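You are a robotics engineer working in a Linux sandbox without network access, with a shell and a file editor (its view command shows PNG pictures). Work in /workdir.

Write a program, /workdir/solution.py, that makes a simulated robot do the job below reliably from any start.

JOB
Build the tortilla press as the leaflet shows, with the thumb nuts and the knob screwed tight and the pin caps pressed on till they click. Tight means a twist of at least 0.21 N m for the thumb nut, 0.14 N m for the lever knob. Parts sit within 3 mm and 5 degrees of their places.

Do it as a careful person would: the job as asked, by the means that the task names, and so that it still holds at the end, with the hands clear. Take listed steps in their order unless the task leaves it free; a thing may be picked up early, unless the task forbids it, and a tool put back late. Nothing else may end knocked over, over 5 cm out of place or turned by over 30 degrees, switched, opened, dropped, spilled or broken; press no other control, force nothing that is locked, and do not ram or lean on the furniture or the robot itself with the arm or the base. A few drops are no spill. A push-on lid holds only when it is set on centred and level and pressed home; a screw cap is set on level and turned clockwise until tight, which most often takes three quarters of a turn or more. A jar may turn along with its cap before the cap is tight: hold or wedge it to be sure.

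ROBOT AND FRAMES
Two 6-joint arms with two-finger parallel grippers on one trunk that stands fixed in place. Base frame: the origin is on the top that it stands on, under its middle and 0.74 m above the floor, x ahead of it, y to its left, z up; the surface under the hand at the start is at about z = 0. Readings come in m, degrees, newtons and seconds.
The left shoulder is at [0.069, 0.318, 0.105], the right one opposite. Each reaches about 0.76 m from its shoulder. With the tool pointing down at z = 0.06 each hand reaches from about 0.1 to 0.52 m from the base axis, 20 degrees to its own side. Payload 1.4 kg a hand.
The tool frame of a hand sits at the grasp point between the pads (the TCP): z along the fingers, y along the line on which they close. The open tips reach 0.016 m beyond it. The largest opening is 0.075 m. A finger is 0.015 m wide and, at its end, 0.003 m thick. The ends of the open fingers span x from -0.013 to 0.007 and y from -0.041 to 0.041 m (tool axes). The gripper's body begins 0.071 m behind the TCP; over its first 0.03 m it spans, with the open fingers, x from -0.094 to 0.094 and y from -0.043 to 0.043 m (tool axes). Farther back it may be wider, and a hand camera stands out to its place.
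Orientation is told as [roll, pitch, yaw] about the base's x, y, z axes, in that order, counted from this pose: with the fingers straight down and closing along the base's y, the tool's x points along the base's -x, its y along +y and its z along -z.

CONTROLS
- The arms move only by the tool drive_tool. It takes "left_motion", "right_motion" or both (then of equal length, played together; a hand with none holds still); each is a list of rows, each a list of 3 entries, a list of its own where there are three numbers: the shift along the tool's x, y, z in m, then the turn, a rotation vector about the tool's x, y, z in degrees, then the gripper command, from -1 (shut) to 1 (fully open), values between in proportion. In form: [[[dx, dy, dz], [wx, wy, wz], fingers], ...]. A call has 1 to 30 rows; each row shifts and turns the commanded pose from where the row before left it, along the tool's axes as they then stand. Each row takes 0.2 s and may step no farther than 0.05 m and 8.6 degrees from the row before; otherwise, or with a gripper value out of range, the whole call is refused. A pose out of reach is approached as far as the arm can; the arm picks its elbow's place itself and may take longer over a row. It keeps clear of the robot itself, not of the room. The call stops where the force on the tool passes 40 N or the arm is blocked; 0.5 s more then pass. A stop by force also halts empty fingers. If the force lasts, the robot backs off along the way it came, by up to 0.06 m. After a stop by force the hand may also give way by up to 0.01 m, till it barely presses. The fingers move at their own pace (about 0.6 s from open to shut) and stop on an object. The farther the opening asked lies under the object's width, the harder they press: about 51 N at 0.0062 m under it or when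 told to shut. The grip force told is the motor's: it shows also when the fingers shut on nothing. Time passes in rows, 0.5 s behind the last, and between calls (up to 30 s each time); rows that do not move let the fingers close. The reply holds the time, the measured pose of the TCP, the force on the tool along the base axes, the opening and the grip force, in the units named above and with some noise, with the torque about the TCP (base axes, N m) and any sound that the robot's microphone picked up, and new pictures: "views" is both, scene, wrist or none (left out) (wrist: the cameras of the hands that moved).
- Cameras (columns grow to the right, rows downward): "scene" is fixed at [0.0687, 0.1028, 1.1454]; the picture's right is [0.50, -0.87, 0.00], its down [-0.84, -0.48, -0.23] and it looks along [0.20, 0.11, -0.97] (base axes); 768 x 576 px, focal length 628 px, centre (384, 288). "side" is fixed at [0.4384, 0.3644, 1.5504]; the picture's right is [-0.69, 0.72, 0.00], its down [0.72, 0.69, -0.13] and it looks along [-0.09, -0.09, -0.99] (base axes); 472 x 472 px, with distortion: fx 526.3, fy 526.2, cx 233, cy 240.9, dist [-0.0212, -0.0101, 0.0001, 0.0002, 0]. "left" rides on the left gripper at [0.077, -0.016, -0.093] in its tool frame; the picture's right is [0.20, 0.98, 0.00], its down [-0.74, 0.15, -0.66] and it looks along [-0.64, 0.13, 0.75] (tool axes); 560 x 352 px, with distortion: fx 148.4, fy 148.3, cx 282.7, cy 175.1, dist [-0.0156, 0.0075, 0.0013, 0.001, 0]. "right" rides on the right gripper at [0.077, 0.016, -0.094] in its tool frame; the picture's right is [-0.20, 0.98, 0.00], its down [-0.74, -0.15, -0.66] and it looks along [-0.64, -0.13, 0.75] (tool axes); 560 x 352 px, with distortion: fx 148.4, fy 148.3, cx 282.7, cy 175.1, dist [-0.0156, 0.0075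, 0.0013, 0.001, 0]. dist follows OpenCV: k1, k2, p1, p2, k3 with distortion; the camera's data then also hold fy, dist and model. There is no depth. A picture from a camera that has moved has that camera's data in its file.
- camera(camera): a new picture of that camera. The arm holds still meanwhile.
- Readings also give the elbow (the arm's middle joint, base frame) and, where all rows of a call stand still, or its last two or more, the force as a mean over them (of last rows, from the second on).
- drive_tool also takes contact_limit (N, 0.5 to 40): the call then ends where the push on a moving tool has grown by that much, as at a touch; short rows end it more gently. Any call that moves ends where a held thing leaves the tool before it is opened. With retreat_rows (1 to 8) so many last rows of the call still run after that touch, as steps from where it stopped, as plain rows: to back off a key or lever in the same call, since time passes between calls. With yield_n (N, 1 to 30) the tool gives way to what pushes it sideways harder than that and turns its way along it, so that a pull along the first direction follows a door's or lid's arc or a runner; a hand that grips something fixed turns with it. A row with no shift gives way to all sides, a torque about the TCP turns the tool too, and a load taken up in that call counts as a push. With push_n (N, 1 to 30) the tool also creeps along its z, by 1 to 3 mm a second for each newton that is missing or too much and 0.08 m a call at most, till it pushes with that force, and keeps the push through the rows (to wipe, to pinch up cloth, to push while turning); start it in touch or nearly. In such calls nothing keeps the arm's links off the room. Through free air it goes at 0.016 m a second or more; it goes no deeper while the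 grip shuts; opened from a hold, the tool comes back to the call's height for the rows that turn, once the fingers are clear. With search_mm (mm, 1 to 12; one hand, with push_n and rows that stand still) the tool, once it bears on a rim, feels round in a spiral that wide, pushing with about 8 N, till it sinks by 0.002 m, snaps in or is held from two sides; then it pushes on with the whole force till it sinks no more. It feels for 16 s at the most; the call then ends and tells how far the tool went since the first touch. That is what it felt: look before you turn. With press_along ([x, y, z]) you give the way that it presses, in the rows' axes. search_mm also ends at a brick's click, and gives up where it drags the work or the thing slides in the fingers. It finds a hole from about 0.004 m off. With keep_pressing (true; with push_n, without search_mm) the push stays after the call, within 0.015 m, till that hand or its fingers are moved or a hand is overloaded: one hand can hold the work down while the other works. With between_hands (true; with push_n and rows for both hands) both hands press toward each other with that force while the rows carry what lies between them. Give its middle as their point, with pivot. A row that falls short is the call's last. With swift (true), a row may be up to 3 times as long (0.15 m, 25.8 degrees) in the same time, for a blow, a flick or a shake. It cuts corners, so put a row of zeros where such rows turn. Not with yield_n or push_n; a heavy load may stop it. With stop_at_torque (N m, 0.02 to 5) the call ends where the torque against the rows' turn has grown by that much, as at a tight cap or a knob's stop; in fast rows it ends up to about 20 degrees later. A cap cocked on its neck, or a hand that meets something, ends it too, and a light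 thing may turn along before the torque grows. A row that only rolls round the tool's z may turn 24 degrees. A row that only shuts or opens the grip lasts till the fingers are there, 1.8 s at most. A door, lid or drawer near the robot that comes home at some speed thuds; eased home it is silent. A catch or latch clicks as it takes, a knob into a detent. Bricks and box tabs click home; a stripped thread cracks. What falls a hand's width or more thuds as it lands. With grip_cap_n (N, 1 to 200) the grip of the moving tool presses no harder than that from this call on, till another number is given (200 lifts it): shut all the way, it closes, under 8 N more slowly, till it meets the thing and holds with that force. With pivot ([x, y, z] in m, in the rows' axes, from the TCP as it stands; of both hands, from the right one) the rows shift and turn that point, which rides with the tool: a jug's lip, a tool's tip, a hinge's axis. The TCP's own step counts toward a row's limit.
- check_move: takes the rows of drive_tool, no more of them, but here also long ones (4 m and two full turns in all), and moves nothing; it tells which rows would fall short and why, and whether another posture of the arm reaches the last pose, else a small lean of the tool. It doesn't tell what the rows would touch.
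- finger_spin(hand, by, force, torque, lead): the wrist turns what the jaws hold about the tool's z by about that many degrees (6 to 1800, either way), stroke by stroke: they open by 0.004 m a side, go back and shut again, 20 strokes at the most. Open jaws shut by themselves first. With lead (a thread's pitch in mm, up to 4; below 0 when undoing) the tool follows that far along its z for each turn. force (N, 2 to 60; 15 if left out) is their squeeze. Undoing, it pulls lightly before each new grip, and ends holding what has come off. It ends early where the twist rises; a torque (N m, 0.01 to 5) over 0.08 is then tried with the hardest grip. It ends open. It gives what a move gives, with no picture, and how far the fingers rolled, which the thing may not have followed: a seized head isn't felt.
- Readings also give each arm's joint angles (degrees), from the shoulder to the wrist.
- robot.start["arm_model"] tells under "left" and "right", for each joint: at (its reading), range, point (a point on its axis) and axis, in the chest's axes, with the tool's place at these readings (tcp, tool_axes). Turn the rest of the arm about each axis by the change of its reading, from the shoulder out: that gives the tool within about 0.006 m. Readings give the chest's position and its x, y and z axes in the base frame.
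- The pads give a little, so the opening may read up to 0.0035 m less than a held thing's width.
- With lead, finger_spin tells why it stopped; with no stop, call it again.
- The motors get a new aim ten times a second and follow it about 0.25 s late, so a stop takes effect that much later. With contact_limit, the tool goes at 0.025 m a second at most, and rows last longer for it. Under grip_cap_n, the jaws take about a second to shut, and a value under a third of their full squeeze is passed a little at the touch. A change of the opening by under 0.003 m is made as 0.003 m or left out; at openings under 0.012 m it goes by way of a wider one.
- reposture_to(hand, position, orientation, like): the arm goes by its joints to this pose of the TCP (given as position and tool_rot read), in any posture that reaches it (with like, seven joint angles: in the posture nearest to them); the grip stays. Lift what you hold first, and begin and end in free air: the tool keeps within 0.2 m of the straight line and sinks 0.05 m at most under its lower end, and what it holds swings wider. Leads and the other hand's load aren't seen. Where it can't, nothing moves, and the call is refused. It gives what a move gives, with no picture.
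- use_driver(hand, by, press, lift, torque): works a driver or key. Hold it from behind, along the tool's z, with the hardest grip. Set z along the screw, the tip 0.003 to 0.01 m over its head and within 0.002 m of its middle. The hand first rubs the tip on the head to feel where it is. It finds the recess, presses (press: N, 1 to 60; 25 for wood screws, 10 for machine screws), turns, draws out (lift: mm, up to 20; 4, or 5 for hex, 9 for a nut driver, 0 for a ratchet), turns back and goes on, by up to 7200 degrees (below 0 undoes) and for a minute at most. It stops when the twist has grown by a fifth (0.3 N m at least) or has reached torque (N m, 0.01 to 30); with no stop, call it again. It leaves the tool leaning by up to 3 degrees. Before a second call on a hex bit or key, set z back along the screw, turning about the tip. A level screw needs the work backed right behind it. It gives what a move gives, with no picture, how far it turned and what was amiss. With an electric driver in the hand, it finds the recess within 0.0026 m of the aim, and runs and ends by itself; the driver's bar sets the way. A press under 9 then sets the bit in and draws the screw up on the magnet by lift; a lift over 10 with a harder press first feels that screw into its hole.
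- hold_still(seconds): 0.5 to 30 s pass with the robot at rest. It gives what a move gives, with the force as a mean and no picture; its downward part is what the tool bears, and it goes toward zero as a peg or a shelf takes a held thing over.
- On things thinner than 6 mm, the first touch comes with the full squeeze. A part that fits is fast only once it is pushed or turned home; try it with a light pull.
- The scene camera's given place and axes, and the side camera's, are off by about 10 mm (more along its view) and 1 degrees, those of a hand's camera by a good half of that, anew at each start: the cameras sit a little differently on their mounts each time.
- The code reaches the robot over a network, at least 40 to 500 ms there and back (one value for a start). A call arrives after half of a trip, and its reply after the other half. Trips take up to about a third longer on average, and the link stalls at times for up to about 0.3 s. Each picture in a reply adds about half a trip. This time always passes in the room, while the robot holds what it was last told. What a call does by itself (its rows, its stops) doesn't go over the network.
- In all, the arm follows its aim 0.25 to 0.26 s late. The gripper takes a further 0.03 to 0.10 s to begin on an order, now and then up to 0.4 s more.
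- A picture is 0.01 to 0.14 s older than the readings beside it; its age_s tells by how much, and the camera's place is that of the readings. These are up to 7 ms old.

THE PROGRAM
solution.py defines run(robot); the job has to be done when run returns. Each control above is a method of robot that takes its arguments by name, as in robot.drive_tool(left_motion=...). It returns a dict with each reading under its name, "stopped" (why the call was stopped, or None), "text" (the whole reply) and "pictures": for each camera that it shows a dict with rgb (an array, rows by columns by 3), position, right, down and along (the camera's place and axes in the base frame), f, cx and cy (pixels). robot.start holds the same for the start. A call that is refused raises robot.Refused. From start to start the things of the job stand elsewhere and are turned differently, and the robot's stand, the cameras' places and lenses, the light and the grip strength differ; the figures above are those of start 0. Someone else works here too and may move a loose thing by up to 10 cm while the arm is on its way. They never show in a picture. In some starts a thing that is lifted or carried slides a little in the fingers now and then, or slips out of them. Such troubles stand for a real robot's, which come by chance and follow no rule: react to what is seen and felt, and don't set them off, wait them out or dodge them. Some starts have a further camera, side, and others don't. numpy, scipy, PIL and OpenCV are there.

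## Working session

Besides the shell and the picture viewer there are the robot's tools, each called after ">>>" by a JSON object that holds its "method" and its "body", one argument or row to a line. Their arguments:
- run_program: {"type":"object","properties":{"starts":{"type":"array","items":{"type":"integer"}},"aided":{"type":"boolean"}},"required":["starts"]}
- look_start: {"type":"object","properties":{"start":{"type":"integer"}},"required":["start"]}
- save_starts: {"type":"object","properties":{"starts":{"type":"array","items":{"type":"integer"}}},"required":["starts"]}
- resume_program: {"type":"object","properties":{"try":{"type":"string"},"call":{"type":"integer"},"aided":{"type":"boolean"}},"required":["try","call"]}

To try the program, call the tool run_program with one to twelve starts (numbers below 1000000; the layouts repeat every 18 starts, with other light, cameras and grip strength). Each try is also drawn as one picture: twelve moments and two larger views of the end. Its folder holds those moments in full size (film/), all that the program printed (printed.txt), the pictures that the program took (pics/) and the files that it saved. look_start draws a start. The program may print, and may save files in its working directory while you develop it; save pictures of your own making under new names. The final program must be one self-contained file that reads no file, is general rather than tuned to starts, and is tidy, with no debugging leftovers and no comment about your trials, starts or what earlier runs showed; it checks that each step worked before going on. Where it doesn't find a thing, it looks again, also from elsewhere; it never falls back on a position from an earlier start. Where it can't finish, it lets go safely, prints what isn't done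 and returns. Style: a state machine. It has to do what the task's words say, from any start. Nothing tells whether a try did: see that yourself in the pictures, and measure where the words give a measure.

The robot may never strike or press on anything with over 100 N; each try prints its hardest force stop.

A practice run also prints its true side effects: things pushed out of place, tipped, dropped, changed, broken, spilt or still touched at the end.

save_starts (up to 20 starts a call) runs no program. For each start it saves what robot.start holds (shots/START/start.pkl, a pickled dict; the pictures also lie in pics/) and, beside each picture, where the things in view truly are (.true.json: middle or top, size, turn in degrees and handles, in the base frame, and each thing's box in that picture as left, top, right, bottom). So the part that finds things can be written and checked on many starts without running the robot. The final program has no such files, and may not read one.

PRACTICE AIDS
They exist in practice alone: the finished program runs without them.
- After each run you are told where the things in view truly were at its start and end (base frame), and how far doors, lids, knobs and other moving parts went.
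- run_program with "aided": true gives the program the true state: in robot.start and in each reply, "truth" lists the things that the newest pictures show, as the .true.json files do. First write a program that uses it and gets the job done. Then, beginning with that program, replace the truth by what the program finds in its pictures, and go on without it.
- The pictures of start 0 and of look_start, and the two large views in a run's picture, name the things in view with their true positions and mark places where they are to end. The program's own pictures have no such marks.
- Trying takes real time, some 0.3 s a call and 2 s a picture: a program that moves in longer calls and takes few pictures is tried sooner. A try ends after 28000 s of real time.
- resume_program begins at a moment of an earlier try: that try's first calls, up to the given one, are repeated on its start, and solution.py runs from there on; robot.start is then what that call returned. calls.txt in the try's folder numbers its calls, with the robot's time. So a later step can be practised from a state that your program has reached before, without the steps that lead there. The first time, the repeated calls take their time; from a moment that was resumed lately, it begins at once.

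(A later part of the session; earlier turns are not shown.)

```bash
cd /workdir/dev; cat > kin.py <<'E'
import numpy as np, cv2
from scipy.spatial.transform import Rotation
DOWN=np.diag([-1.,1.,-1.])
def rot(v): return cv2.Rodrigues(np.asarray(v,float).reshape(3))[0]
def rotvec(R): return Rotation.from_matrix(R).as_rotvec()
def rx(a): return rot([np.radians(a),0,0])
def ry(a): return rot([0,np.radians(a),0])
def rz(a): return rot([0,0,np.radians(a)])
def pose(R=None,p=(0,0,0)):
    T=np.eye(4)
    if R is not None: T[:3,:3]=R
    T[:3,3]=p
    return T
def inv(T): return pose(T[:3,:3].T,-T[:3,:3].T@T[:3,3])
def rpy2R(a): return rz(a[2])@ry(a[1])@rx(a[0])@DOWN
def R2rpy(R): return Rotation.from_matrix(R@DOWN).as_euler('xyz',degrees=True)
SIDE={'left':1,'right':-1}
LO={'left':np.array([-173,-88,-88,-88,-88,-118.]),'right':np.array([-148,-88,-88,-88,-88,-118.])}
HI={'left':np.array([148,118,85,88,88,118.]),'right':np.array([173,118,85,88,88,118.])}
TOOL0=np.array([[0,0,1.],[0,1,0],[-1,0,0]])
def canon(h,j):
    s=-SIDE[h]
    return np.array([s*j[0],j[1],j[3]-90,j[4],-s*(j[5]-90),s*j[6]])
def uncanon(h,q):
    s=-SIDE[h]
    return [s*q[0],q[1],0.,q[2]+90,q[3],90-s*q[4],s*q[5]]
def chain(h,q):
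    T=pose(rz(q[0]),(0.06,0.3*SIDE[h],0.105)); out=[T]
    for R,p in ((ry(q[1]),(0.02,0,0)),(ry(q[2]),(0,0,0.264)),(ry(q[3]),(0.245,0,0.06)),(rz(q[4]),(0.074,0,0)),(rx(q[5]),(0,0,0)),(TOOL0,(0.1663,0,-0.044))):
        T=T@pose(R,p); out.append(T)
    return out
def fk(h,q): return chain(h,q)[-1]
def ik(h,T):
    R=T[:3,:3]; W=T[:3,3]-R@[0.044,0,0.1663]-[0.06,0.3*SIDE[h],0.105]
    q1=np.arctan2(W[1],W[0]); r=np.hypot(W[0],W[1])-0.02
    M=rz(-np.degrees(q1))@R@TOOL0.T
    q5=np.arcsin(np.clip(M[1,0],-1,1)); ph=np.arctan2(-M[2,0],M[0,0]); q6=np.arctan2(-M[1,2],M[1,1])
    x=r-0.074*np.cos(ph); z=W[2]+0.074*np.sin(ph)
    a,b=0.264,np.hypot(0.245,0.06); d=np.hypot(x,z)
    if d>a+b-1e-6 or d<0.03: return None
    q2=np.arctan2(x,z)-np.arccos((a*a+d*d-b*b)/(2*a*d))
    q3=np.pi/2-np.arccos((a*a+b*b-d*d)/(2*a*b))+np.arctan2(0.06,0.245)
    return np.degrees([q1,q2,q3,ph-q2-q3,q5,q6])
def margin(h,T):
    q=ik(h,T)
    if q is None: return -99
    return min((q-LO[h]).min(),(HI[h]-q).min(),q[2]+76.2-10)
E
python3 -c "
from kin import *
import pickle
np.set_printoptions(precision=4,suppress=True,linewidth=150)
for s in (0,1,4):
  d=pickle.load(open(f'../shots/{s}/start.pkl','rb'))
  for h in SIDE:
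    q=canon(h,d[h+'_joint angles']);T=fk(h,q)
    print(q,T[:3,3]-d[h+'_position'],R2rpy(T[:3,:3])-d[h+'_tool_rot'],ik(h,T)-q)
    p=d['pictures'][h]; C=pose(np.array([p['right'],p['down'],p['along']]).T,p['position'])
    print((inv(pose(rpy2R(d[h+'_tool_rot']),d[h+'_position']))@C)[:3].T.ravel())
for z in (0.01,0.04,0.08,0.12,0.15,0.18,0.22):
  for yaw in (0,60,90,110):
    ok=[x for x in np.arange(0.08,0.8,0.005) if margin('right',pose(rz(yaw)@DOWN,(0.06+x,-0.3,z)))>2]
    print(z,yaw,(round(min(ok),3),round(max(ok),3)) if ok else None,end=' | ')
  print()
"

```

```text
[62.2 21.3 -7.6 75.7  0.7 62.1] [-0.0002 -0.0001  0.0001] [-0.0422 -0.0622  0.1062] [-0.  0. -0. -0. -0.  0.]
[ 0.2044  0.9788  0.001  -0.7373  0.1546 -0.6575 -0.6438  0.1337  0.7534  0.0774 -0.0163 -0.0929]
[  0.4  26.5 -17.   82.6   0.4   0.4] [0.     0.     0.0001] [-0.0147  0.0027 -0.0003] [ 0. -0.  0.  0. -0.  0.]
[-0.2017  0.9794 -0.0004 -0.7385 -0.1523 -0.6568 -0.6434 -0.1323  0.754   0.077   0.0152 -0.0944]
[ -0.4  25.5 -13.6  79.   -0.3  -0.4] [-0.     -0.0005 -0.0001] [ 0.0063  0.0021 -0.1   ] [ 0. -0.  0. -0.  0.  0.]
[ 0.203   0.9792 -0.0007 -0.7382  0.1525 -0.6572 -0.6435  0.134   0.7537  0.0773 -0.0161 -0.0931]
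[-62.2  21.3  -9.1  76.8  -0.7 -62. ] [-0.0002  0.0001 -0.    ] [-0.0116  0.0485 -0.0077] [ 0.  0.  0. -0.  0.  0.]
[-0.2017  0.9794  0.0003 -0.7391 -0.1521 -0.6561 -0.6426 -0.1326  0.7545  0.077   0.0162 -0.094 ]
[ -0.4  25.6 -14.6  80.5  -0.3  -0.4] [-0.0002 -0.0001 -0.    ] [0.0105 0.1021 0.0001] [ 0. -0.  0. -0.  0.  0.]
[ 0.2038  0.979   0.0002 -0.7388  0.1539 -0.6562 -0.6423  0.1338  0.7546  0.073  -0.0158 -0.0881]
[  0.4  26.7 -16.7  81.8   0.4   0.1] [ 0.0001  0.0001 -0.0003] [-0.0031  0.0007  0.1   ] [ 0.  0.  0. -0. -0.  0.]
[-0.2021  0.9793 -0.0003 -0.7387 -0.1527 -0.6565 -0.643  -0.1324  0.7544  0.077   0.0154 -0.0941]
0.01 0 (np.float64(0.08), np.float64(0.465)) | 0.01 60 (np.float64(0.08), np.float64(0.485)) | 0.01 90 (np.float64(0.08), np.float64(0.505)) | 0.01 110 (np.float64(0.08), np.float64(0.525)) | 
0.04 0 (np.float64(0.08), np.float64(0.45)) | 0.04 60 (np.float64(0.08), np.float64(0.47)) | 0.04 90 (np.float64(0.08), np.float64(0.49)) | 0.04 110 (np.float64(0.08), np.float64(0.51)) | 
0.08 0 (np.float64(0.08), np.float64(0.42)) | 0.08 60 (np.float64(0.08), np.float64(0.44)) | 0.08 90 (np.float64(0.08), np.float64(0.465)) | 0.08 110 (np.float64(0.08), np.float64(0.48)) | 
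0.12 0 (np.float64(0.08), np.float64(0.38)) | 0.12 60 (np.float64(0.085), np.float64(0.4)) | 0.12 90 (np.float64(0.105), np.float64(0.42)) | 0.12 110 (np.float64(0.12), np.float64(0.435)) | 
0.15 0 (np.float64(0.125), np.float64(0.325)) | 0.15 60 (np.float64(0.14), np.float64(0.345)) | 0.15 90 (np.float64(0.16), np.float64(0.37)) | 0.15 110 (np.float64(0.175), np.float64(0.385)) | 
0.18 0 None | 0.18 60 None | 0.18 90 None | 0.18 110 None | 
0.22 0 None | 0.22 60 None | 0.22 90 None | 0.22 110 None | 
```

```bash
cd /workdir/dev
cat > exp_base.py <<'E'
import pickle,time
np.set_printoptions(precision=4,suppress=True,linewidth=170)
LOG=[]
def meas(r,h): return pose(rpy2R(r[h+'_tool_rot']),r[h+'_position'])
def rows_to(A,B,g,ds=0.045,da=8.0,n=None):
    w=rotvec(A[:3,:3].T@B[:3,:3]); d=B[:3,3]-A[:3,3]
    n=n or max(1,int(np.ceil(max(np.linalg.norm(d)/ds,np.degrees(np.linalg.norm(w))/da))))
    rows=[]
    for i in range(n):
        R=A[:3,:3]@rot(w*i/n)
        rows.append([(R.T@d/n).tolist(),np.degrees(w/n).tolist(),g])
    return rows
class X:
    def __init__(s,robot):
        s.robot=robot; s.r=robot.start; s.g={'left':1,'right':1}; LOG.append(('start',{},robot.start))
    def call(s,name,**kw):
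        try: r=getattr(s.robot,name)(**kw)
        except s.robot.Refused as e:
            print('REFUSED',name,e); return None
        LOG.append((name,kw,r))
        if 'left_position' in r: s.r=r
        return r
    def show(s,h,tag=''):
        r=s.r; print(tag,'t',r['t'],h,r[h+'_position'],r[h+'_tool_rot'],'F',r[h+'_wrist_force'],'M',r[h+'_wrist_torque'],'w',r[h+'_width'],r[h+'_finger_force'],r['stopped'])
    def rel(s,h,rows,**kw): return s.call('drive_tool',**{h+'_motion':rows},**kw)
    def go(s,h,T,g=None,ds=0.045,**kw):
        if g is not None: s.g[h]=g
        rows=rows_to(meas(s.r,h),T,s.g[h],ds=ds)
        while rows:
            r=s.rel(h,rows[:30],**kw); rows=rows[30:]
        return r
    def pic(s,c): return s.call('camera',camera=c)
    def save(s): pickle.dump(LOG,open('log.pkl','wb'))
E
cat > e1.py <<'E'
def run(robot):
    x=X(robot); h='right'; Z=[[0,0,0],[0,0,0],1]
    x.show(h)
    for i in range(3):
        r=x.rel(h,[Z]); x.show(h,'zero')
    print(r['text'])
    for i in range(3):
        x.rel(h,[[[0.04,0,0],[0,0,0],1]]); x.show(h,'+x')
        x.rel(h,[[[-0.04,0,0],[0,0,0],1]]); x.show(h,'-x')
    for i in range(6):
        x.rel(h,[[[0,0.001,0],[0,0,0],1]]); x.show(h,'+y1')
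    for i in range(6):
        x.rel(h,[[[0,-0.001,0],[0,0,0],1]]); x.show(h,'-y1')
    for i in range(6):
        x.rel(h,[[[0,0,0.001],[0,0,0],1]]); x.show(h,'+z1')
    for i in range(6):
        x.rel(h,[[[0,0,-0.001],[0,0,0],1]]); x.show(h,'-z1')
    for i in range(6):
        x.rel(h,[[[0.001,0,0],[0,0,0],1]]); x.show(h,'+x1')
    for i in range(6):
        x.rel(h,[[[-0.001,0,0],[0,0,0],1]]); x.show(h,'-x1')
    for g in (0.5,0,-0.5,-1,1):
        r=x.rel(h,[[[0,0,0],[0,0,0],g]],views='wrist'); x.show(h,'g')
    print(r['text']); print(r.keys())
    r=x.call('check_move',right_motion=[[[-0.3,0,0],[0,0,0],1]]); print(r)
    # leaflet views
    for p in ((0.50,-0.05,0.22),(0.50,0.05,0.22),(0.48,-0.05,0.16),(0.48,0.05,0.14)):
        T=pose(rz(15)@ry(-100)@DOWN,p)
        print(margin(h,T))
        x.go(h,pose(T[:3,:3],(0.4,-0.2,0.25)))
        x.go(h,T,views='wrist'); x.show(h,'leaf')
    x.pic('scene');x.pic('side')
    x.save()
E
cat kin.py exp_base.py e1.py > ../solution.py
```

```text
(no output)
```

>>> {"method": "run_program", "body": {
  "starts": [4],
  "aided": true
}}

```text
start 4: the program ran to its end; ended at 59 s after 61 calls; force stops 0; side effects: press base is still touched; picture: runs/003_start4/film.png
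truly, at the start (base frame, m): press base middle [0.365, 0.055, 0.021], turned -90.0 degrees; hinge bracket middle [0.225, 0.415, 0.025], turned 111.0 degrees; lever bracket middle [0.156, -0.19, 0.046], turned -176.0 degrees; pressing plate middle [0.489, 0.477, 0.031], turned 1.0 degrees; pivot pin middle [0.428, 0.251, 0.011], turned 21.0 degrees; wear pad middle [0.372, -0.251, 0.009], turned -128.0 degrees; press lever middle [0.372, -0.432, 0.017], turned 69.0 degrees; pivot pin middle [0.487, 0.238, 0.011], turned 21.0 degrees; thumb nut middle [0.113, 0.098, 0.008], turned 131.0 degrees; thumb nut middle [0.399, -0.151, 0.008], turned -117.0 degrees; thumb nut middle [0.2, -0.133, 0.008], turned -106.0 degrees; thumb nut middle [0.516, -0.252, 0.008], turned 173.0 degrees; pin cap middle [0.231, -0.089, 0.011], turned -30.0 degrees; pin cap middle [0.306, -0.087, 0.011], turned -23.0 degrees; lever knob middle [0.458, -0.12, 0.017], turned 1.0 degrees; pin rest middle [0.455, 0.234, 0.007], turned -103.0 degrees
truly, at the end (base frame, m): press base middle [0.365, 0.055, 0.02], turned -90.0 degrees; hinge bracket middle [0.225, 0.415, 0.025], turned 111.0 degrees; lever bracket middle [0.156, -0.19, 0.046], turned -176.0 degrees; pressing plate middle [0.489, 0.477, 0.031], turned 1.0 degrees; pivot pin middle [0.428, 0.251, 0.011], turned 21.0 degrees; wear pad middle [0.372, -0.251, 0.009], turned -128.0 degrees; press lever middle [0.372, -0.432, 0.017], turned 69.0 degrees; pivot pin middle [0.487, 0.238, 0.011], turned 21.0 degrees; thumb nut middle [0.113, 0.098, 0.008], turned 131.0 degrees; thumb nut middle [0.399, -0.151, 0.008], turned -117.0 degrees; thumb nut middle [0.2, -0.133, 0.008], turned -106.0 degrees; thumb nut middle [0.516, -0.252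, 0.008], turned 173.0 degrees; pin cap middle [0.231, -0.089, 0.011], turned -30.0 degrees; pin cap middle [0.306, -0.087, 0.011], turned -23.0 degrees; lever knob middle [0.458, -0.12, 0.017], turned 1.0 degrees; pin rest middle [0.455, 0.234, 0.007], turned -103.0 degrees
: [0.146, 0.036, 0.091], 'yaw': -176.0, 'tilt': 0, 'foot_top_z': [0.0, 0.091]}, {'name': 'pressing plate', 'centre': [0.489, 0.477, 0.031], 'size': [0.18, 0.222, 0.062], 'yaw': 1.0, 'tilt': 0, 'foot_top_z': [0.0, 0.062]}, {'name': 'pivot pin', 'centre': [0.428, 0.251, 0.011], 'size': [0.022, 0.022, 0.07], 'yaw': 21.0, 'tilt': 90, 'foot_top_z': [0.0, 0.022]}, {'name': 'wear pad', 'centre': [0.372, -0.251, 0.009], 'size': [0.08, 0.028, 0.017], 'yaw': -128.0, 'tilt': 0, 'foot_top_z': [0.0, 0.017]}, {'name': 'press lever', 'centre': [0.372, -0.432, 0.017], 'size': [0.028, 0.247, 0.033], 'yaw': 69.0, 'tilt': 0, 'foot_top_z': [0.0, 0.033]}, {'name': 'pivot pin', 'centre': [0.487, 0.238, 0.011], 'size': [0.022, 0.022, 0.07], 'yaw': 21.0, 'tilt': 90, 'foot_top_z': [0.0, 0.022]}, {'name': 'thumb nut', 'centre': [0.113, 0.098, 0.008], 'size': [0.028, 0.028, 0.015], 'yaw': 131.0, 'tilt': 0, 'foot_top_z': [0.0, 0.015]}, {'name': 'thumb nut', 'centre': [0.399, -0.151, 0.008], 'size': [0.028, 0.028, 0.015], 'yaw': -117.0, 'tilt': 0, 'foot_top_z': [0.0, 0.015]}, {'name': 'thumb nut', 'centre': [0.2, -0.133, 0.008], 'size': [0.028, 0.028, 0.015], 'yaw': -106.0, 'tilt': 0, 'foot_top_z': [0.0, 0.015]}, {'name': 'thumb nut', 'centre': [0.516, -0.252, 0.008], 'size': [0.028, 0.028, 0.015], 'yaw': 173.0, 'tilt': 0, 'foot_top_z': [0.0, 0.015]}, {'name': 'pin cap', 'centre': [0.231, -0.089, 0.011], 'size': [0.022, 0.022, 0.018], 'yaw': -30.0, 'tilt': 90, 'foot_top_z': [0.0, 0.022]}, {'name': 'pin cap', 'centre': [0.306, -0.087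, 0.011], 'size': [0.022, 0.022, 0.018], 'yaw': -23.0, 'tilt': 90, 'foot_top_z': [0.0, 0.022]}, {'name': 'lever knob', 'centre': [0.458, -0.12, 0.017], 'size': [0.036, 0.036, 0.034], 'yaw': 1.0, 'tilt': 0, 'foot_top_z': [0.0, 0.034]}, {'name': 'pin rest', 'centre': [0.455, 0.234, 0.007], 'size': [0.024, 0.09, 0.013], 'yaw': -103.0, 'tilt': 0, 'foot_top_z': [0.0, 0.013]}], 'pictures': {}}
28.469918826261527
leaf t 48.1 right [0.4978, -0.0508, 0.2174] [179.9, -80.2, -164.8] F [0.7, -0.7, 1.1] M [0.02, 0.05, 0.06] w 0.0749 0.1 None
31.500460375171542
leaf t 51.6 right [0.4987, 0.0482, 0.2173] [176.4, -80.1, -161.4] F [-5.0, -5.0, 0.5] M [0.08, -0.08, -0.04] w 0.0749 0.1 None
11.939718875737967
leaf t 55.2 right [0.4769, -0.0514, 0.1582] [178.5, -80.5, -162.9] F [-3.1, -2.8, 1.2] M [-0.05, 0.05, 0.03] w 0.0749 0.0 None
13.118860517035543
leaf t 58.9 right [0.4787, 0.046, 0.1479] [176.0, -79.2, -160.8] F [0.3, 1.8, -0.4] M [-0.05, 0.06, -0.04] w 0.0749 0.0 None
```

```bash
cd /workdir/runs/003_start4; ls . pics film | head -60; cut -c1-420 printed.txt | head -100 | sed 's/right \[/[/' | cut -c1-260
```

```text
.:
calls.txt
film
film.png
log.pkl
pics
printed.txt
solution.py

film:
00_0s.png
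01_6s.png
02_12s.png
03_17s.png
04_23s.png
05_29s.png
06_40s.png
07_46s.png
08_52s.png
09_57s.png
10_59s.png
11_59s.png

pics:
000_left.json
000_left.png
000_right.json
000_right.png
000_scene.json
000_scene.png
000_side.json
000_side.png
052_right.json
052_right.png
053_right.json
053_right.png
055_right.json
055_right.png
056_right.json
056_right.png
057_right.json
057_right.png
061_right.json
061_right.png
063_right.json
063_right.png
066_right.json
066_right.png
069_right.json
069_right.png
070_scene.json
070_scene.png
071_side.json
071_side.png
 t 0.0 [0.3987, -0.2965, 0.1189] [0.4, 1.8, 0.2] F [-0.4, -0.2, -0.9] M [0.04, 0.01, -0.01] w 0.0749 0.2 None
zero t 0.8 [0.3988, -0.2962, 0.1188] [0.4, 1.8, 0.3] F [0.8, -0.9, 0.5] M [0.0, 0.03, 0.0] w 0.0749 0.2 None
zero t 1.6 [0.3988, -0.2962, 0.1188] [0.4, 1.8, 0.3] F [0.1, -1.0, 0.0] M [-0.01, -0.02, 0.02] w 0.0749 0.1 None
zero t 2.5 [0.3988, -0.2962, 0.1188] [0.4, 1.8, 0.3] F [-0.3, 0.0, -0.1] M [0.01, 0.01, -0.03] w 0.0749 0.1 None
t: 2.5
left_position: [0.3959, 0.2964, 0.1162]
left_tool_rot: [-0.3, 1.5, 0.0]
left_wrist_force: [0.3, -0.4, 0.1]
left_mean force: [-0.04, 0.13, 0.07]
left_wrist_torque: [-0.03, 0.04, -0.01]
left_width: 0.0749
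left_finger_force: 0.0
left_joint angles: [0.4, 25.6, 0.0, 75.4, 80.5, 89.7, 0.4]
left_elbow: [0.1939, 0.2991, 0.3431]
right_position: [0.3988, -0.2962, 0.1188]
right_tool_rot: [0.4, 1.8, 0.3]
right_wrist_force: [-0.3, 0.0, -0.1]
right_mean force: [-0.16, 0.06, 0.12]
right_wrist_torque: [0.01, 0.01, -0.03]
right_width: 0.0749
right_finger_force: 0.1
right_joint angles: [0.4, 26.7, 0.0, 73.3, 81.8, 89.6, 0.1]
right_elbow: [0.1989, -0.2989, 0.341]
right joints allow a turn about the tool's z of: [120.0, -120.0]
chest position: [0.0, 0.0001, 0.1049]
chest axes: [[1.0, 0.0, 0.0], [0.0, 1.0, 0.0], [0.0, 0.0, 1.0]]
head pan, tilt: [1.0, 59.8]
+x t 3.3 [0.3609, -0.2969, 0.1196] [0.4, 1.9, 0.2] F [6.0, -0.6, 1.5] M [0.02, 0.09, -0.01] w 0.0749 0.1 None
-x t 4.1 [0.3979, -0.2948, 0.1181] [0.4, 1.6, 0.4] F [-7.6, -1.4, -3.1] M [0.01, -0.09, 0.07] w 0.0749 0.1 None
+x t 4.9 [0.3597, -0.2953, 0.119] [0.4, 2.2, 0.4] F [6.0, 0.0, 1.9] M [-0.01, 0.0, 0.0] w 0.0749 0.1 None
-x t 5.8 [0.3991, -0.2966, 0.1197] [0.4, 1.6, 0.2] F [-6.3, -0.1, -3.0] M [0.04, -0.04, -0.01] w 0.0749 0.1 None
+x t 6.6 [0.3612, -0.2969, 0.1201] [0.4, 1.9, 0.2] F [6.4, -0.2, 3.1] M [0.04, 0.08, -0.04] w 0.0749 0.0 None
-x t 7.4 [0.3989, -0.2964, 0.12] [0.4, 1.4, 0.3] F [-6.7, -0.1, -3.1] M [-0.01, -0.02, -0.02] w 0.0749 0.0 None
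+y1 t 8.2 [0.3999, -0.2954, 0.12] [0.4, 1.3, 0.3] F [-2.2, -0.4, -1.8] M [0.01, -0.01, 0.0] w 0.0749 0.0 None
+y1 t 9.1 [0.4002, -0.2947, 0.1196] [0.4, 1.2, 0.4] F [-0.3, 0.3, 0.3] M [0.0, 0.01, 0.05] w 0.0749 0.2 None
+y1 t 9.9 [0.3999, -0.2949, 0.1198] [0.4, 1.3, 0.4] F [-1.6, 0.2, 0.9] M [0.01, -0.01, 0.02] w 0.0749 0.0 None
+y1 t 10.7 [0.3995, -0.2937, 0.1198] [0.4, 1.3, 0.4] F [-0.1, -0.5, -1.2] M [0.01, 0.0, 0.03] w 0.0749 0.0 None
+y1 t 11.5 [0.3993, -0.2929, 0.1199] [0.4, 1.4, 0.4] F [-2.2, -0.3, -2.0] M [0.01, -0.03, 0.02] w 0.0749 0.0 None
+y1 t 12.3 [0.3997, -0.2915, 0.1199] [0.4, 1.3, 0.3] F [0.3, 0.0, 0.2] M [0.0, 0.02, 0.0] w 0.0749 0.1 None
-y1 t 13.2 [0.3997, -0.292, 0.1199] [0.4, 1.3, 0.3] F [-0.3, -0.6, -0.2] M [0.03, -0.05, 0.0] w 0.0749 0.0 None
-y1 t 14.0 [0.3998, -0.293, 0.1197] [0.4, 1.4, 0.2] F [-1.1, -0.3, -0.9] M [0.03, -0.04, 0.0] w 0.0749 0.0 None
-y1 t 14.8 [0.3998, -0.2931, 0.1197] [0.4, 1.4, 0.2] F [-0.7, 0.6, -0.1] M [0.01, -0.02, -0.02] w 0.0749 0.0 None
-y1 t 15.7 [0.3996, -0.2942, 0.1198] [0.4, 1.4, 0.1] F [-0.6, 0.9, -0.1] M [0.0, 0.02, -0.04] w 0.0749 0.1 None
-y1 t 16.5 [0.3996, -0.2942, 0.1198] [0.4, 1.4, 0.1] F [-0.9, 0.7, 0.1] M [0.03, -0.03, 0.0] w 0.0749 0.1 None
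-y1 t 17.3 [0.3998, -0.2954, 0.1197] [0.4, 1.4, 0.1] F [-1.1, -0.4, -0.1] M [-0.02, -0.03, -0.01] w 0.0749 0.1 None
+z1 t 18.2 [0.3983, -0.2954, 0.1183] [0.4, 1.7, 0.1] F [-0.4, 1.1, 0.2] M [0.02, 0.02, -0.02] w 0.0749 0.0 None
+z1 t 19.0 [0.3983, -0.2954, 0.1182] [0.4, 1.7, 0.1] F [-1.3, 1.1, -0.2] M [-0.03, 0.01, -0.03] w 0.0749 0.0 None
+z1 t 19.8 [0.3984, -0.2954, 0.1178] [0.4, 1.6, 0.1] F [0.0, 0.9, 0.3] M [0.02, 0.02, 0.0] w 0.0749 0.0 None
+z1 t 20.6 [0.3984, -0.2957, 0.1165] [0.4, 1.7, 0.1] F [1.3, -0.4, 0.5] M [-0.04, 0.05, -0.03] w 0.0749 0.0 None
+z1 t 21.5 [0.3981, -0.2957, 0.116] [0.4, 1.8, 0.1] F [0.1, 0.9, 0.0] M [0.0, 0.01, 0.02] w 0.0749 0.0 None
+z1 t 22.3 [0.3983, -0.2953, 0.115] [0.4, 1.8, 0.1] F [0.6, 0.2, 0.3] M [0.01, 0.02, -0.03] w 0.0749 0.1 None
-z1 t 23.1 [0.398, -0.2953, 0.1151] [0.4, 1.9, 0.1] F [1.6, 0.0, 1.0] M [-0.02, 0.03, -0.04] w 0.0749 0.1 None
-z1 t 23.9 [0.3978, -0.2953, 0.1151] [0.4, 1.9, 0.1] F [-0.9, 0.6, -0.4] M [0.0, -0.01, -0.07] w 0.0749 0.1 None
-z1 t 24.8 [0.398, -0.2955, 0.1157] [0.4, 1.8, 0.1] F [-1.9, 1.0, -0.1] M [0.0, -0.03, -0.03] w 0.0749 0.1 None
-z1 t 25.6 [0.3977, -0.2955, 0.116] [0.4, 1.8, 0.1] F [3.1, 0.5, 0.9] M [0.0, -0.03, 0.0] w 0.0749 0.1 None
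-z1 t 26.4 [0.3983, -0.2956, 0.1168] [0.4, 1.8, 0.1] F [-1.0, 0.3, -1.2] M [0.03, -0.03, -0.01] w 0.0749 0.1 None
-z1 t 27.3 [0.3986, -0.2956, 0.118] [0.4, 1.7, 0.1] F [-1.5, -0.1, -1.5] M [0.0, -0.03, -0.05] w 0.0749 0.0 None
+x1 t 28.1 [0.3986, -0.2956, 0.118] [0.4, 1.6, 0.1] F [-0.2, 0.0, -0.2] M [0.0, -0.01, -0.03] w 0.0749 0.1 None
+x1 t 28.9 [0.3985, -0.2956, 0.118] [0.4, 1.6, 0.1] F [1.3, 0.0, -0.7] M [-0.01, -0.04, -0.03] w 0.0749 0.0 None
+x1 t 29.8 [0.3972, -0.2952, 0.1175] [0.4, 1.8, 0.1] F [2.0, 0.7, 0.9] M [0.0, 0.0, 0.01] w 0.0749 0.1 None
+x1 t 30.6 [0.3964, -0.2958, 0.1179] [0.4, 1.9, 0.1] F [1.0, -0.6, 0.2] M [-0.02, 0.0, -0.01] w 0.0749 0.1 None
+x1 t 31.4 [0.3946, -0.2956, 0.118] [0.4, 2.0, 0.1] F [1.8, 0.8, 0.8] M [0.01, 0.04, -0.04] w 0.0749 0.0 None
+x1 t 32.4 [0.3923, -0.2959, 0.1173] [0.4, 2.3, 0.1] F [-5.6, 1.4, -1.9] M [0.02, -0.07, -0.06] w 0.0749 0.0 None
-x1 t 33.3 [0.3927, -0.2957, 0.1174] [0.4, 2.2, 0.1] F [-0.5, 0.6, -0.1] M [0.0, 0.01, -0.02] w 0.0749 0.0 None
-x1 t 34.1 [0.3941, -0.2953, 0.1189] [0.4, 1.8, 0.2] F [-0.8, 0.0, -0.5] M [-0.01, 0.01, -0.06] w 0.0749 0.0 None
-x1 t 34.9 [0.3943, -0.2957, 0.1189] [0.4, 1.8, 0.2] F [-2.3, 0.8, -0.9] M [0.01, -0.01, -0.01] w 0.0749 0.1 None
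-x1 t 35.7 [0.3961, -0.2958, 0.1193] [0.4, 1.6, 0.1] F [-1.4, -0.1, -1.0] M [-0.03, -0.01, -0.01] w 0.0749 0.0 None
-x1 t 36.6 [0.3973, -0.2954, 0.1197] [0.4, 1.5, 0.2] F [-1.0, -0.1, -0.5] M [0.01, -0.03, -0.01] w 0.0749 0.0 None
-x1 t 37.4 [0.3984, -0.2951, 0.1199] [0.4, 1.5, 0.2] F [-6.3, 0.1, -3.1] M [0.0, -0.06, 0.03] w 0.0749 0.2 None
g t 38.4 [0.3989, -0.2958, 0.1195] [0.4, 1.5, 0.1] F [-2.3, 0.1, 0.5] M [0.03, 0.01, -0.02] w 0.0559 0.1 None
g t 39.5 [0.3993, -0.2958, 0.1192] [0.4, 1.6, 0.3] F [-0.2, 0.1, -0.4] M [0.0, 0.03, -0.02] w 0.038 0.0 None
g t 40.6 [0.3987, -0.2957, 0.1191] [0.4, 1.7, 0.3] F [1.8, -0.8, 0.7] M [0.01, 0.04, -0.03] w 0.019 0.1 None
g t 41.7 [0.3987, -0.2961, 0.1191] [0.4, 1.7, 0.3] F [-0.4, 0.0, -0.3] M [-0.01, 0.02, -0.01] w 0.0 38.6 None
g t 43.0 [0.3986, -0.296, 0.1191] [0.4, 1.8, 0.4] F [0.2, -0.5, -0.2] M [0.01, -0.01, 0.01] w 0.0749 0.0 None
t: 43.0
left_position: [0.3959, 0.2964, 0.1162]
left_tool_rot: [-0.3, 1.5, 0.0]
left_wrist_force: [0.8, -0.4, -0.4]
left_mean force: [0.11, -0.05, -0.11]
left_wrist_torque: [0.02, 0.03, -0.05]
left_width: 0.0749
left_finger_force: 0.0
left_joint angles: [0.4, 25.6, 0.0, 75.4, 80.5, 89.7, 0.4]
left_elbow: [0.1939, 0.2991, 0.3431]
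right_position: [0.3986, -0.296, 0.1191]
right_tool_rot: [0.4, 1.8, 0.4]
right_wrist_force: [0.2, -0.5, -0.2]
right_mean force: [-0.13, 0.24, -0.17]
right_wrist_torque: [0.01, -0.01, 0.01]
right_width: 0.0749
right_finger_force: 0.0
right_joint angles: [0.5, 26.6, 0.0, 73.4, 81.8, 89.6, 0.1]
right_elbow: [0.1979, -0.2991, 0.3411]
right joints allow a turn about the tool's z of: [120.0, -120.0]
chest position: [0.0, 0.0001, 0.1049]
chest axes: [[1.0, 0.0, 0.0], [0.0, 1.0, 0.0], [0.0, 0.0, 1.0]]
head pan, tilt: [1.0, 59.8]
dict_keys(['stopped', 'text', 't', 'left_position', 'left_tool_rot', 'left_wrist_force', 'left_mean force', 'left_wrist_torque', 'left_width', 'left_finger_force', 'left_joint angles', 'left_elbow', 'right_position', 'right_tool_rot', 'right_wrist_force', 'rig
{'stopped': None, 'text': 'right hand would fall short: row 1 (row 1: joint 4 at its end (1 is at the shoulder); short by 0.258 m and 0.0 degrees; no clear posture reaches the last pose from here)', 'right hand would fall short': 'row 1 (row 1: joint 4 at its 
28.469918826261527
```

View /workdir/runs/003_start4/film.png

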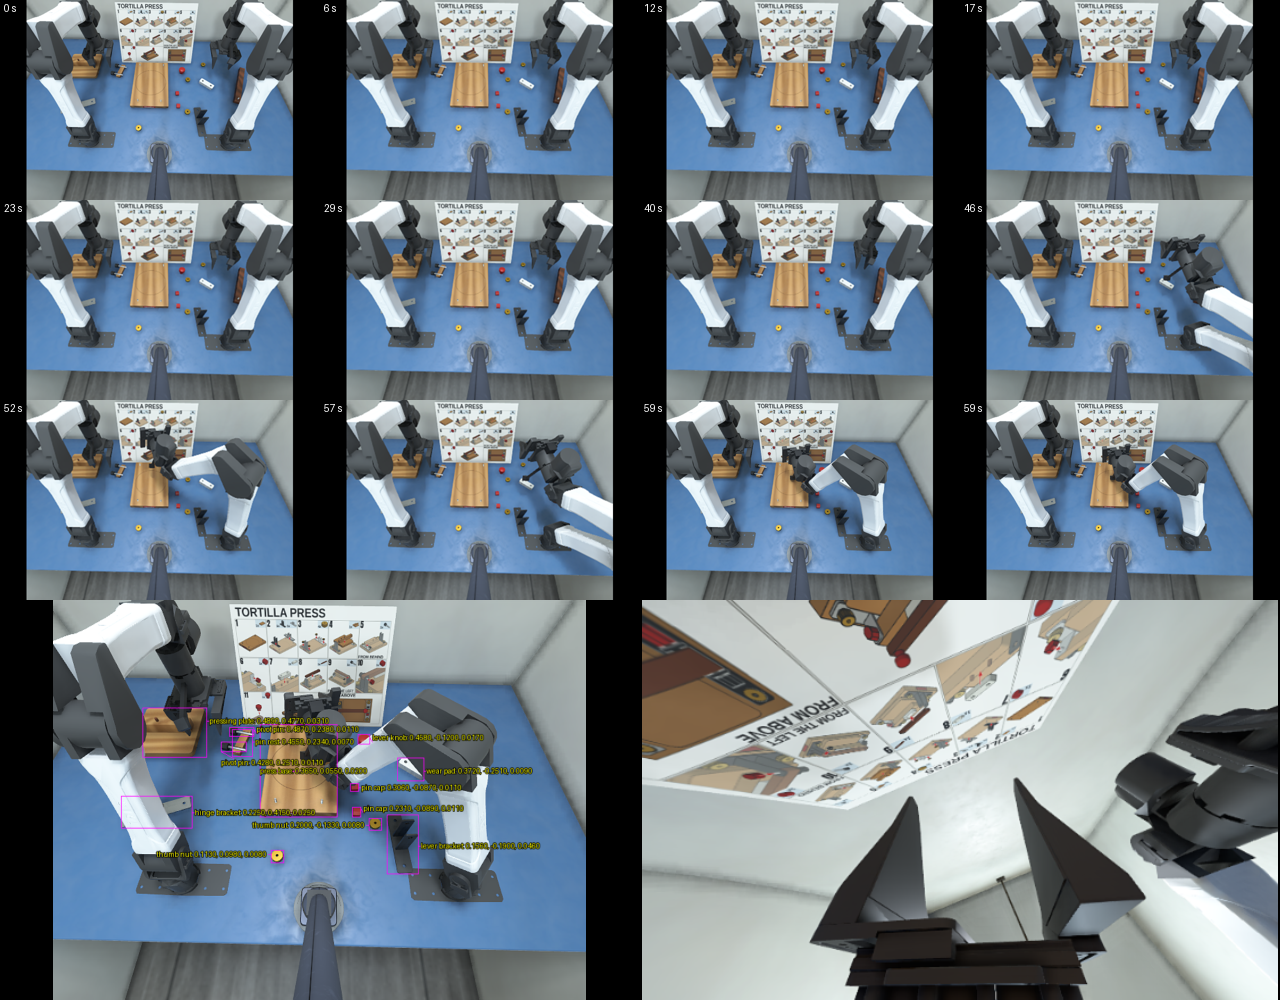

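```bash
cd /workdir; python3 -c "
import cv2,numpy as np
f=lambda n:cv2.imread(f'runs/003_start4/pics/{n}_right.png')
cv2.imwrite('tmp/a.png',np.vstack([np.hstack([f('052'),f('053'),f('056')]),np.hstack([f('061')[::-1,::-1],f('063')[::-1,::-1],f('066')[::-1,::-1]])]))
import pickle,sys
sys.path.insert(0,'dev')
from kin import *
np.set_printoptions(precision=4,suppress=True,linewidth=150)
ims=[]
for s in range(18):
  d=pickle.load(open(f'shots/{s}/start.pkl','rb'))
  o=[]
  for h in SIDE:
    p=d['pictures'][h]; C=pose(np.array([p['right'],p['down'],p['along']]).T,p['position'])
    o+=list((inv(pose(rpy2R(d[h+'_tool_rot']),d[h+'_position']))@C)[:3,3])
  print(s,np.array(o))
  ims.append(d['pictures']['left']['rgb'][120:,130:480,::-1])
cv2.imwrite('tmp/b.png',np.vstack([np.hstack(ims[i:i+4]) for i in (0,4,8)]))
"
```

```text
0 [ 0.0774 -0.0163 -0.0929  0.077   0.0152 -0.0944]
1 [ 0.0773 -0.0161 -0.0931  0.077   0.0162 -0.094 ]
2 [ 0.079  -0.016  -0.0912  0.077   0.0168 -0.0944]
3 [ 0.0774 -0.0157 -0.0929  0.0771  0.0175 -0.0942]
4 [ 0.073  -0.0158 -0.0881  0.077   0.0154 -0.0941]
5 [ 0.0776 -0.0163 -0.0928  0.0779  0.0153 -0.0942]
6 [ 0.0778 -0.0162 -0.093   0.0779  0.0156 -0.0936]
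7 [ 0.0773 -0.0158 -0.0933  0.0783  0.0166 -0.0941]
8 [ 0.0777 -0.0163 -0.0932  0.0781  0.0154 -0.094 ]
9 [ 0.0771 -0.0166 -0.0931  0.0764  0.0152 -0.0945]
10 [ 0.0776 -0.0155 -0.0929  0.0776  0.0171 -0.0943]
11 [ 0.0755 -0.0156 -0.0906  0.0767  0.017  -0.0944]
12 [ 0.0774 -0.0157 -0.0927  0.0789  0.0173 -0.0929]
13 [ 0.0773 -0.016  -0.0933  0.0777  0.0167 -0.094 ]
14 [ 0.0771 -0.0163 -0.093   0.0767  0.0155 -0.0945]
15 [ 0.0774 -0.0159 -0.0931  0.0771  0.017  -0.094 ]
16 [ 0.0775 -0.0168 -0.0929  0.0774  0.0155 -0.0938]
17 [ 0.0778 -0.0165 -0.0929  0.0783  0.0157 -0.0942]
```

View /workdir/tmp/a.png

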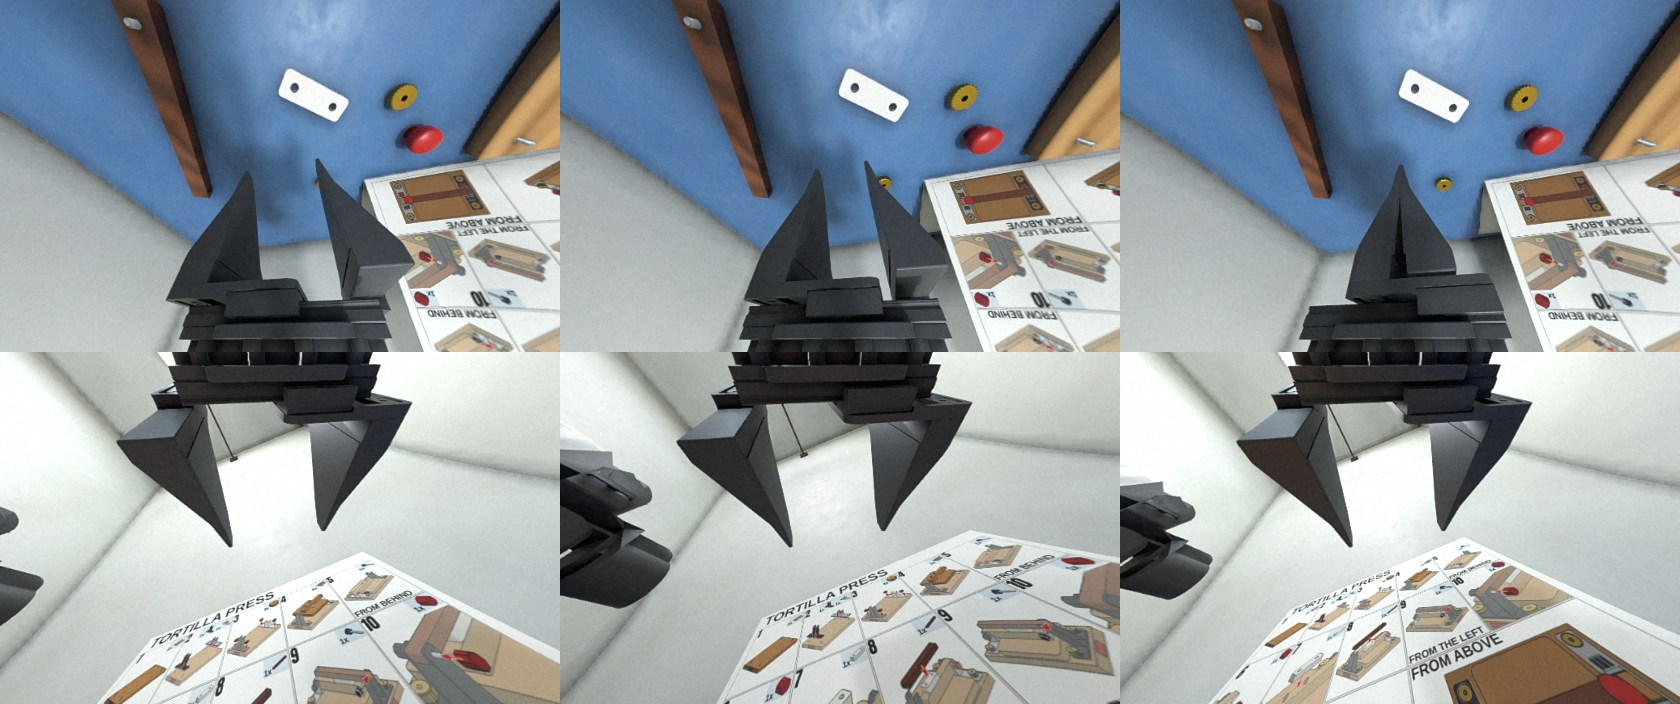

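View /workdir/tmp/b.png

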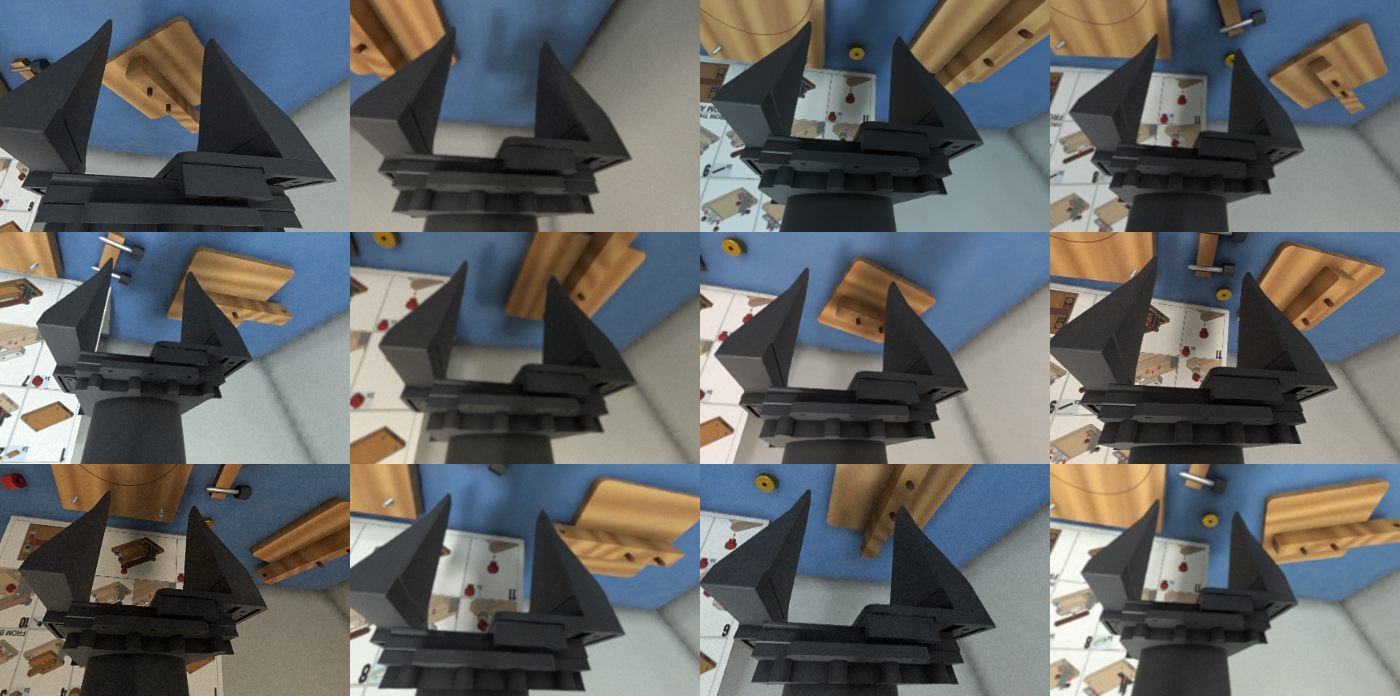

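```bash
cd /workdir/dev
cat > e2.py <<'E'
def run(robot):
    x=X(robot); h='right'
    S=robot.start['pictures']['scene']
    # camera-facing orientations
    a=np.array([0.25,-0.03,0.33])
    for R,g in ((rz(60)@ry(-90)@DOWN,1),(rz(60)@ry(-90)@DOWN@rz(-90),1),(rz(60)@ry(-90)@DOWN@rz(90),1),(rz(70)@ry(-60)@DOWN@rz(-60),1),(rz(70)@ry(-70)@DOWN@rz(45),-1),(rz(70)@ry(-100)@DOWN@rz(100),-1)):
        T=pose(R,a+[0,0.1,0]); print(margin(h,T))
        if len(LOG)==1: x.go(h,pose(ry(-60)@DOWN,(0.4,-0.3,0.3)))
        r=x.call('reposture_to',hand=h,position=T[:3,3].tolist(),orientation=R2rpy(R).tolist())
        x.rel(h,[[[0,0,0],[0,0,0],g]]); x.show(h); x.pic('scene')
    print(r['text'][:60])
    # finger sweep
    r=x.call('reposture_to',hand=h,position=[0.3,-0.3,0.15],orientation=[0,0,0])
    for g in (1,0.6,0.2,-0.2,-0.6,-1): x.rel(h,[[[0,0,0],[0,0,0],g]]*2,views='wrist'); x.show(h)
    # drag base by the near right stud
    R=rz(45)@DOWN
    x.g[h]=0.2
    x.go(h,pose(R,(0.243,0.0,0.13)),views='wrist'); x.show(h)
    x.go(h,pose(R,(0.243,0.0,0.07)),views='wrist'); x.show(h)
    x.go(h,pose(R,(0.243,0.0,0.02)),contact_limit=8,views='wrist'); x.show(h)
    x.rel(h,[[[0,0,-0.004],[0,0,0],0.2]]);x.g[h]=-1
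    x.rel(h,[[[0,0,0],[0,0,0],-1]],views='wrist'); x.show(h)
    for i in range(4):
        T=meas(x.r,h); T[0,3]-=0.022
        x.go(h,T,ds=0.008); x.show(h)
    x.rel(h,[[[0,0,0],[0,0,0],0.5]],views='both')
    x.rel(h,[[[0,0,-0.04],[0,0,0],0.5]]*2)
    x.save()
E
cat kin.py exp_base.py e2.py > ../solution.py
```

```text
(no output)
```

>>> {"method": "run_program", "body": {
  "starts": [4],
  "aided": true
}}

```text
start 4: the program crashed; ended at 17 s after 19 calls; force stops 0; side effects: none; picture: runs/004_start4/film.png
truly, at the start (base frame, m): press base middle [0.365, 0.055, 0.021], turned -90.0 degrees; hinge bracket middle [0.225, 0.415, 0.025], turned 111.0 degrees; lever bracket middle [0.156, -0.19, 0.046], turned -176.0 degrees; pressing plate middle [0.489, 0.477, 0.031], turned 1.0 degrees; pivot pin middle [0.428, 0.251, 0.011], turned 21.0 degrees; wear pad middle [0.372, -0.251, 0.009], turned -128.0 degrees; press lever middle [0.372, -0.432, 0.017], turned 69.0 degrees; pivot pin middle [0.487, 0.238, 0.011], turned 21.0 degrees; thumb nut middle [0.113, 0.098, 0.008], turned 131.0 degrees; thumb nut middle [0.399, -0.151, 0.008], turned -117.0 degrees; thumb nut middle [0.2, -0.133, 0.008], turned -106.0 degrees; thumb nut middle [0.516, -0.252, 0.008], turned 173.0 degrees; pin cap middle [0.231, -0.089, 0.011], turned -30.0 degrees; pin cap middle [0.306, -0.087, 0.011], turned -23.0 degrees; lever knob middle [0.458, -0.12, 0.017], turned 1.0 degrees; pin rest middle [0.455, 0.234, 0.007], turned -103.0 degrees
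truly, at the end (base frame, m): press base middle [0.365, 0.055, 0.021], turned -90.0 degrees; hinge bracket middle [0.225, 0.415, 0.025], turned 111.0 degrees; lever bracket middle [0.156, -0.19, 0.046], turned -176.0 degrees; pressing plate middle [0.489, 0.477, 0.031], turned 1.0 degrees; pivot pin middle [0.428, 0.251, 0.011], turned 21.0 degrees; wear pad middle [0.372, -0.251, 0.009], turned -128.0 degrees; press lever middle [0.372, -0.432, 0.017], turned 69.0 degrees; pivot pin middle [0.487, 0.238, 0.011], turned 21.0 degrees; thumb nut middle [0.113, 0.098, 0.008], turned 131.0 degrees; thumb nut middle [0.399, -0.151, 0.008], turned -117.0 degrees; thumb nut middle [0.2, -0.133, 0.008], turned -106.0 degrees; thumb nut middle [0.516, -0.252, 0.008], turned 173.0 degrees; pin cap middle [0.231, -0.089, 0.011], turned -30.0 degrees; pin cap middle [0.306, -0.087, 0.011], turned -23.0 degrees; lever knob middle [0.458, -0.12, 0.017], turned 1.0 degrees; pin rest middle [0.455, 0.234, 0.007], turned -103.0 degrees
55.27325380945801
 t 4.6 right [0.25, 0.0706, 0.3297] [48.2, -89.7, 11.7] F [0.7, 0.6, 0.0] M [0.02, -0.01, 0.03] w 0.0749 0.0 None
28.0
 t 7.0 right [0.2506, 0.0697, 0.3323] [-90.2, -0.1, 149.9] F [0.9, -1.1, 0.6] M [-0.03, 0.04, 0.0] w 0.0749 0.1 None
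28.0
 t 9.9 right [0.2509, 0.0713, 0.3298] [90.0, -0.2, -30.1] F [-0.2, 0.8, 0.3] M [-0.03, 0.01, -0.02] w 0.0749 0.0 None
47.75228643100526
 t 12.7 right [0.2501, 0.0691, 0.3301] [-56.4, -25.9, 143.8] F [-0.1, -1.4, 0.2] M [0.04, 0.01, 0.0] w 0.0749 0.0 None
62.85338615463815
 t 15.7 right [0.2504, 0.0699, 0.3286] [62.4, -41.5, -0.8] F [-0.3, 1.2, 0.5] M [0.01, -0.01, -0.05] w 0.0 36.5 None
14.215202310252167
REFUSED reposture_to it found no way there; nothing moved
 t 16.8 right [0.25, 0.0702, 0.3288] [62.4, -41.4, -0.8] F [-0.1, -0.1, -0.6] M [-0.01, -0.01, -0.01] w 0.0 36.9 None
Traceback (most recent call last):
  File "solution.py", line 91, in run
    print(r['text'][:60])
          ~^^^^^^^^
TypeError: 'NoneType' object is not subscriptable
```

```bash
cd /workdir; ls runs/004_start4/pics | grep png | tr '\n' ' '; cat runs/004_start4/calls.txt | cut -c1-150 | head -30; python3 -c "
import cv2,numpy as np,glob
fs=sorted(glob.glob('runs/004_start4/pics/*_scene.png'))[1:]
ims=[cv2.resize(cv2.imread(f)[40:400,200:600],None,fx=1.5,fy=1.5,interpolation=cv2.INTER_CUBIC) for f in fs]
ims=[(255*(i/255.)**0.6).astype(np.uint8) for i in ims]
cv2.imwrite('tmp/a.png',np.vstack([np.hstack(ims[:3]),np.hstack(ims[3:6])]))"
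cd dev; sed -i "/print(r\['text'\]\[:60\])/d" e2.py; python3 - <<'E'
s=open('e2.py').read()
a=s.index("    S=robot");b=s.index("    # finger sweep")
open('e2b.py','w').write(s[:a]+s[b:])
E
cat kin.py exp_base.py e2b.py > ../solution.py
```

```text
000_left.png 000_right.png 000_scene.png 000_side.png 004_scene.png 007_scene.png 010_scene.png 013_scene.png 016_scene.png 019_scene.png 1 2.2 s drive_tool
2 3.8 s reposture_to
3 4.6 s drive_tool
4 4.7 s camera
5 6.2 s reposture_to
6 7.0 s drive_tool
7 7.1 s camera
8 9.1 s reposture_to
9 9.9 s drive_tool
10 10.1 s camera
11 11.9 s reposture_to
12 12.7 s drive_tool
13 12.8 s camera
14 14.4 s reposture_to
15 15.7 s drive_tool
16 15.8 s camera
17 16.8 s drive_tool
18 16.9 s camera
```

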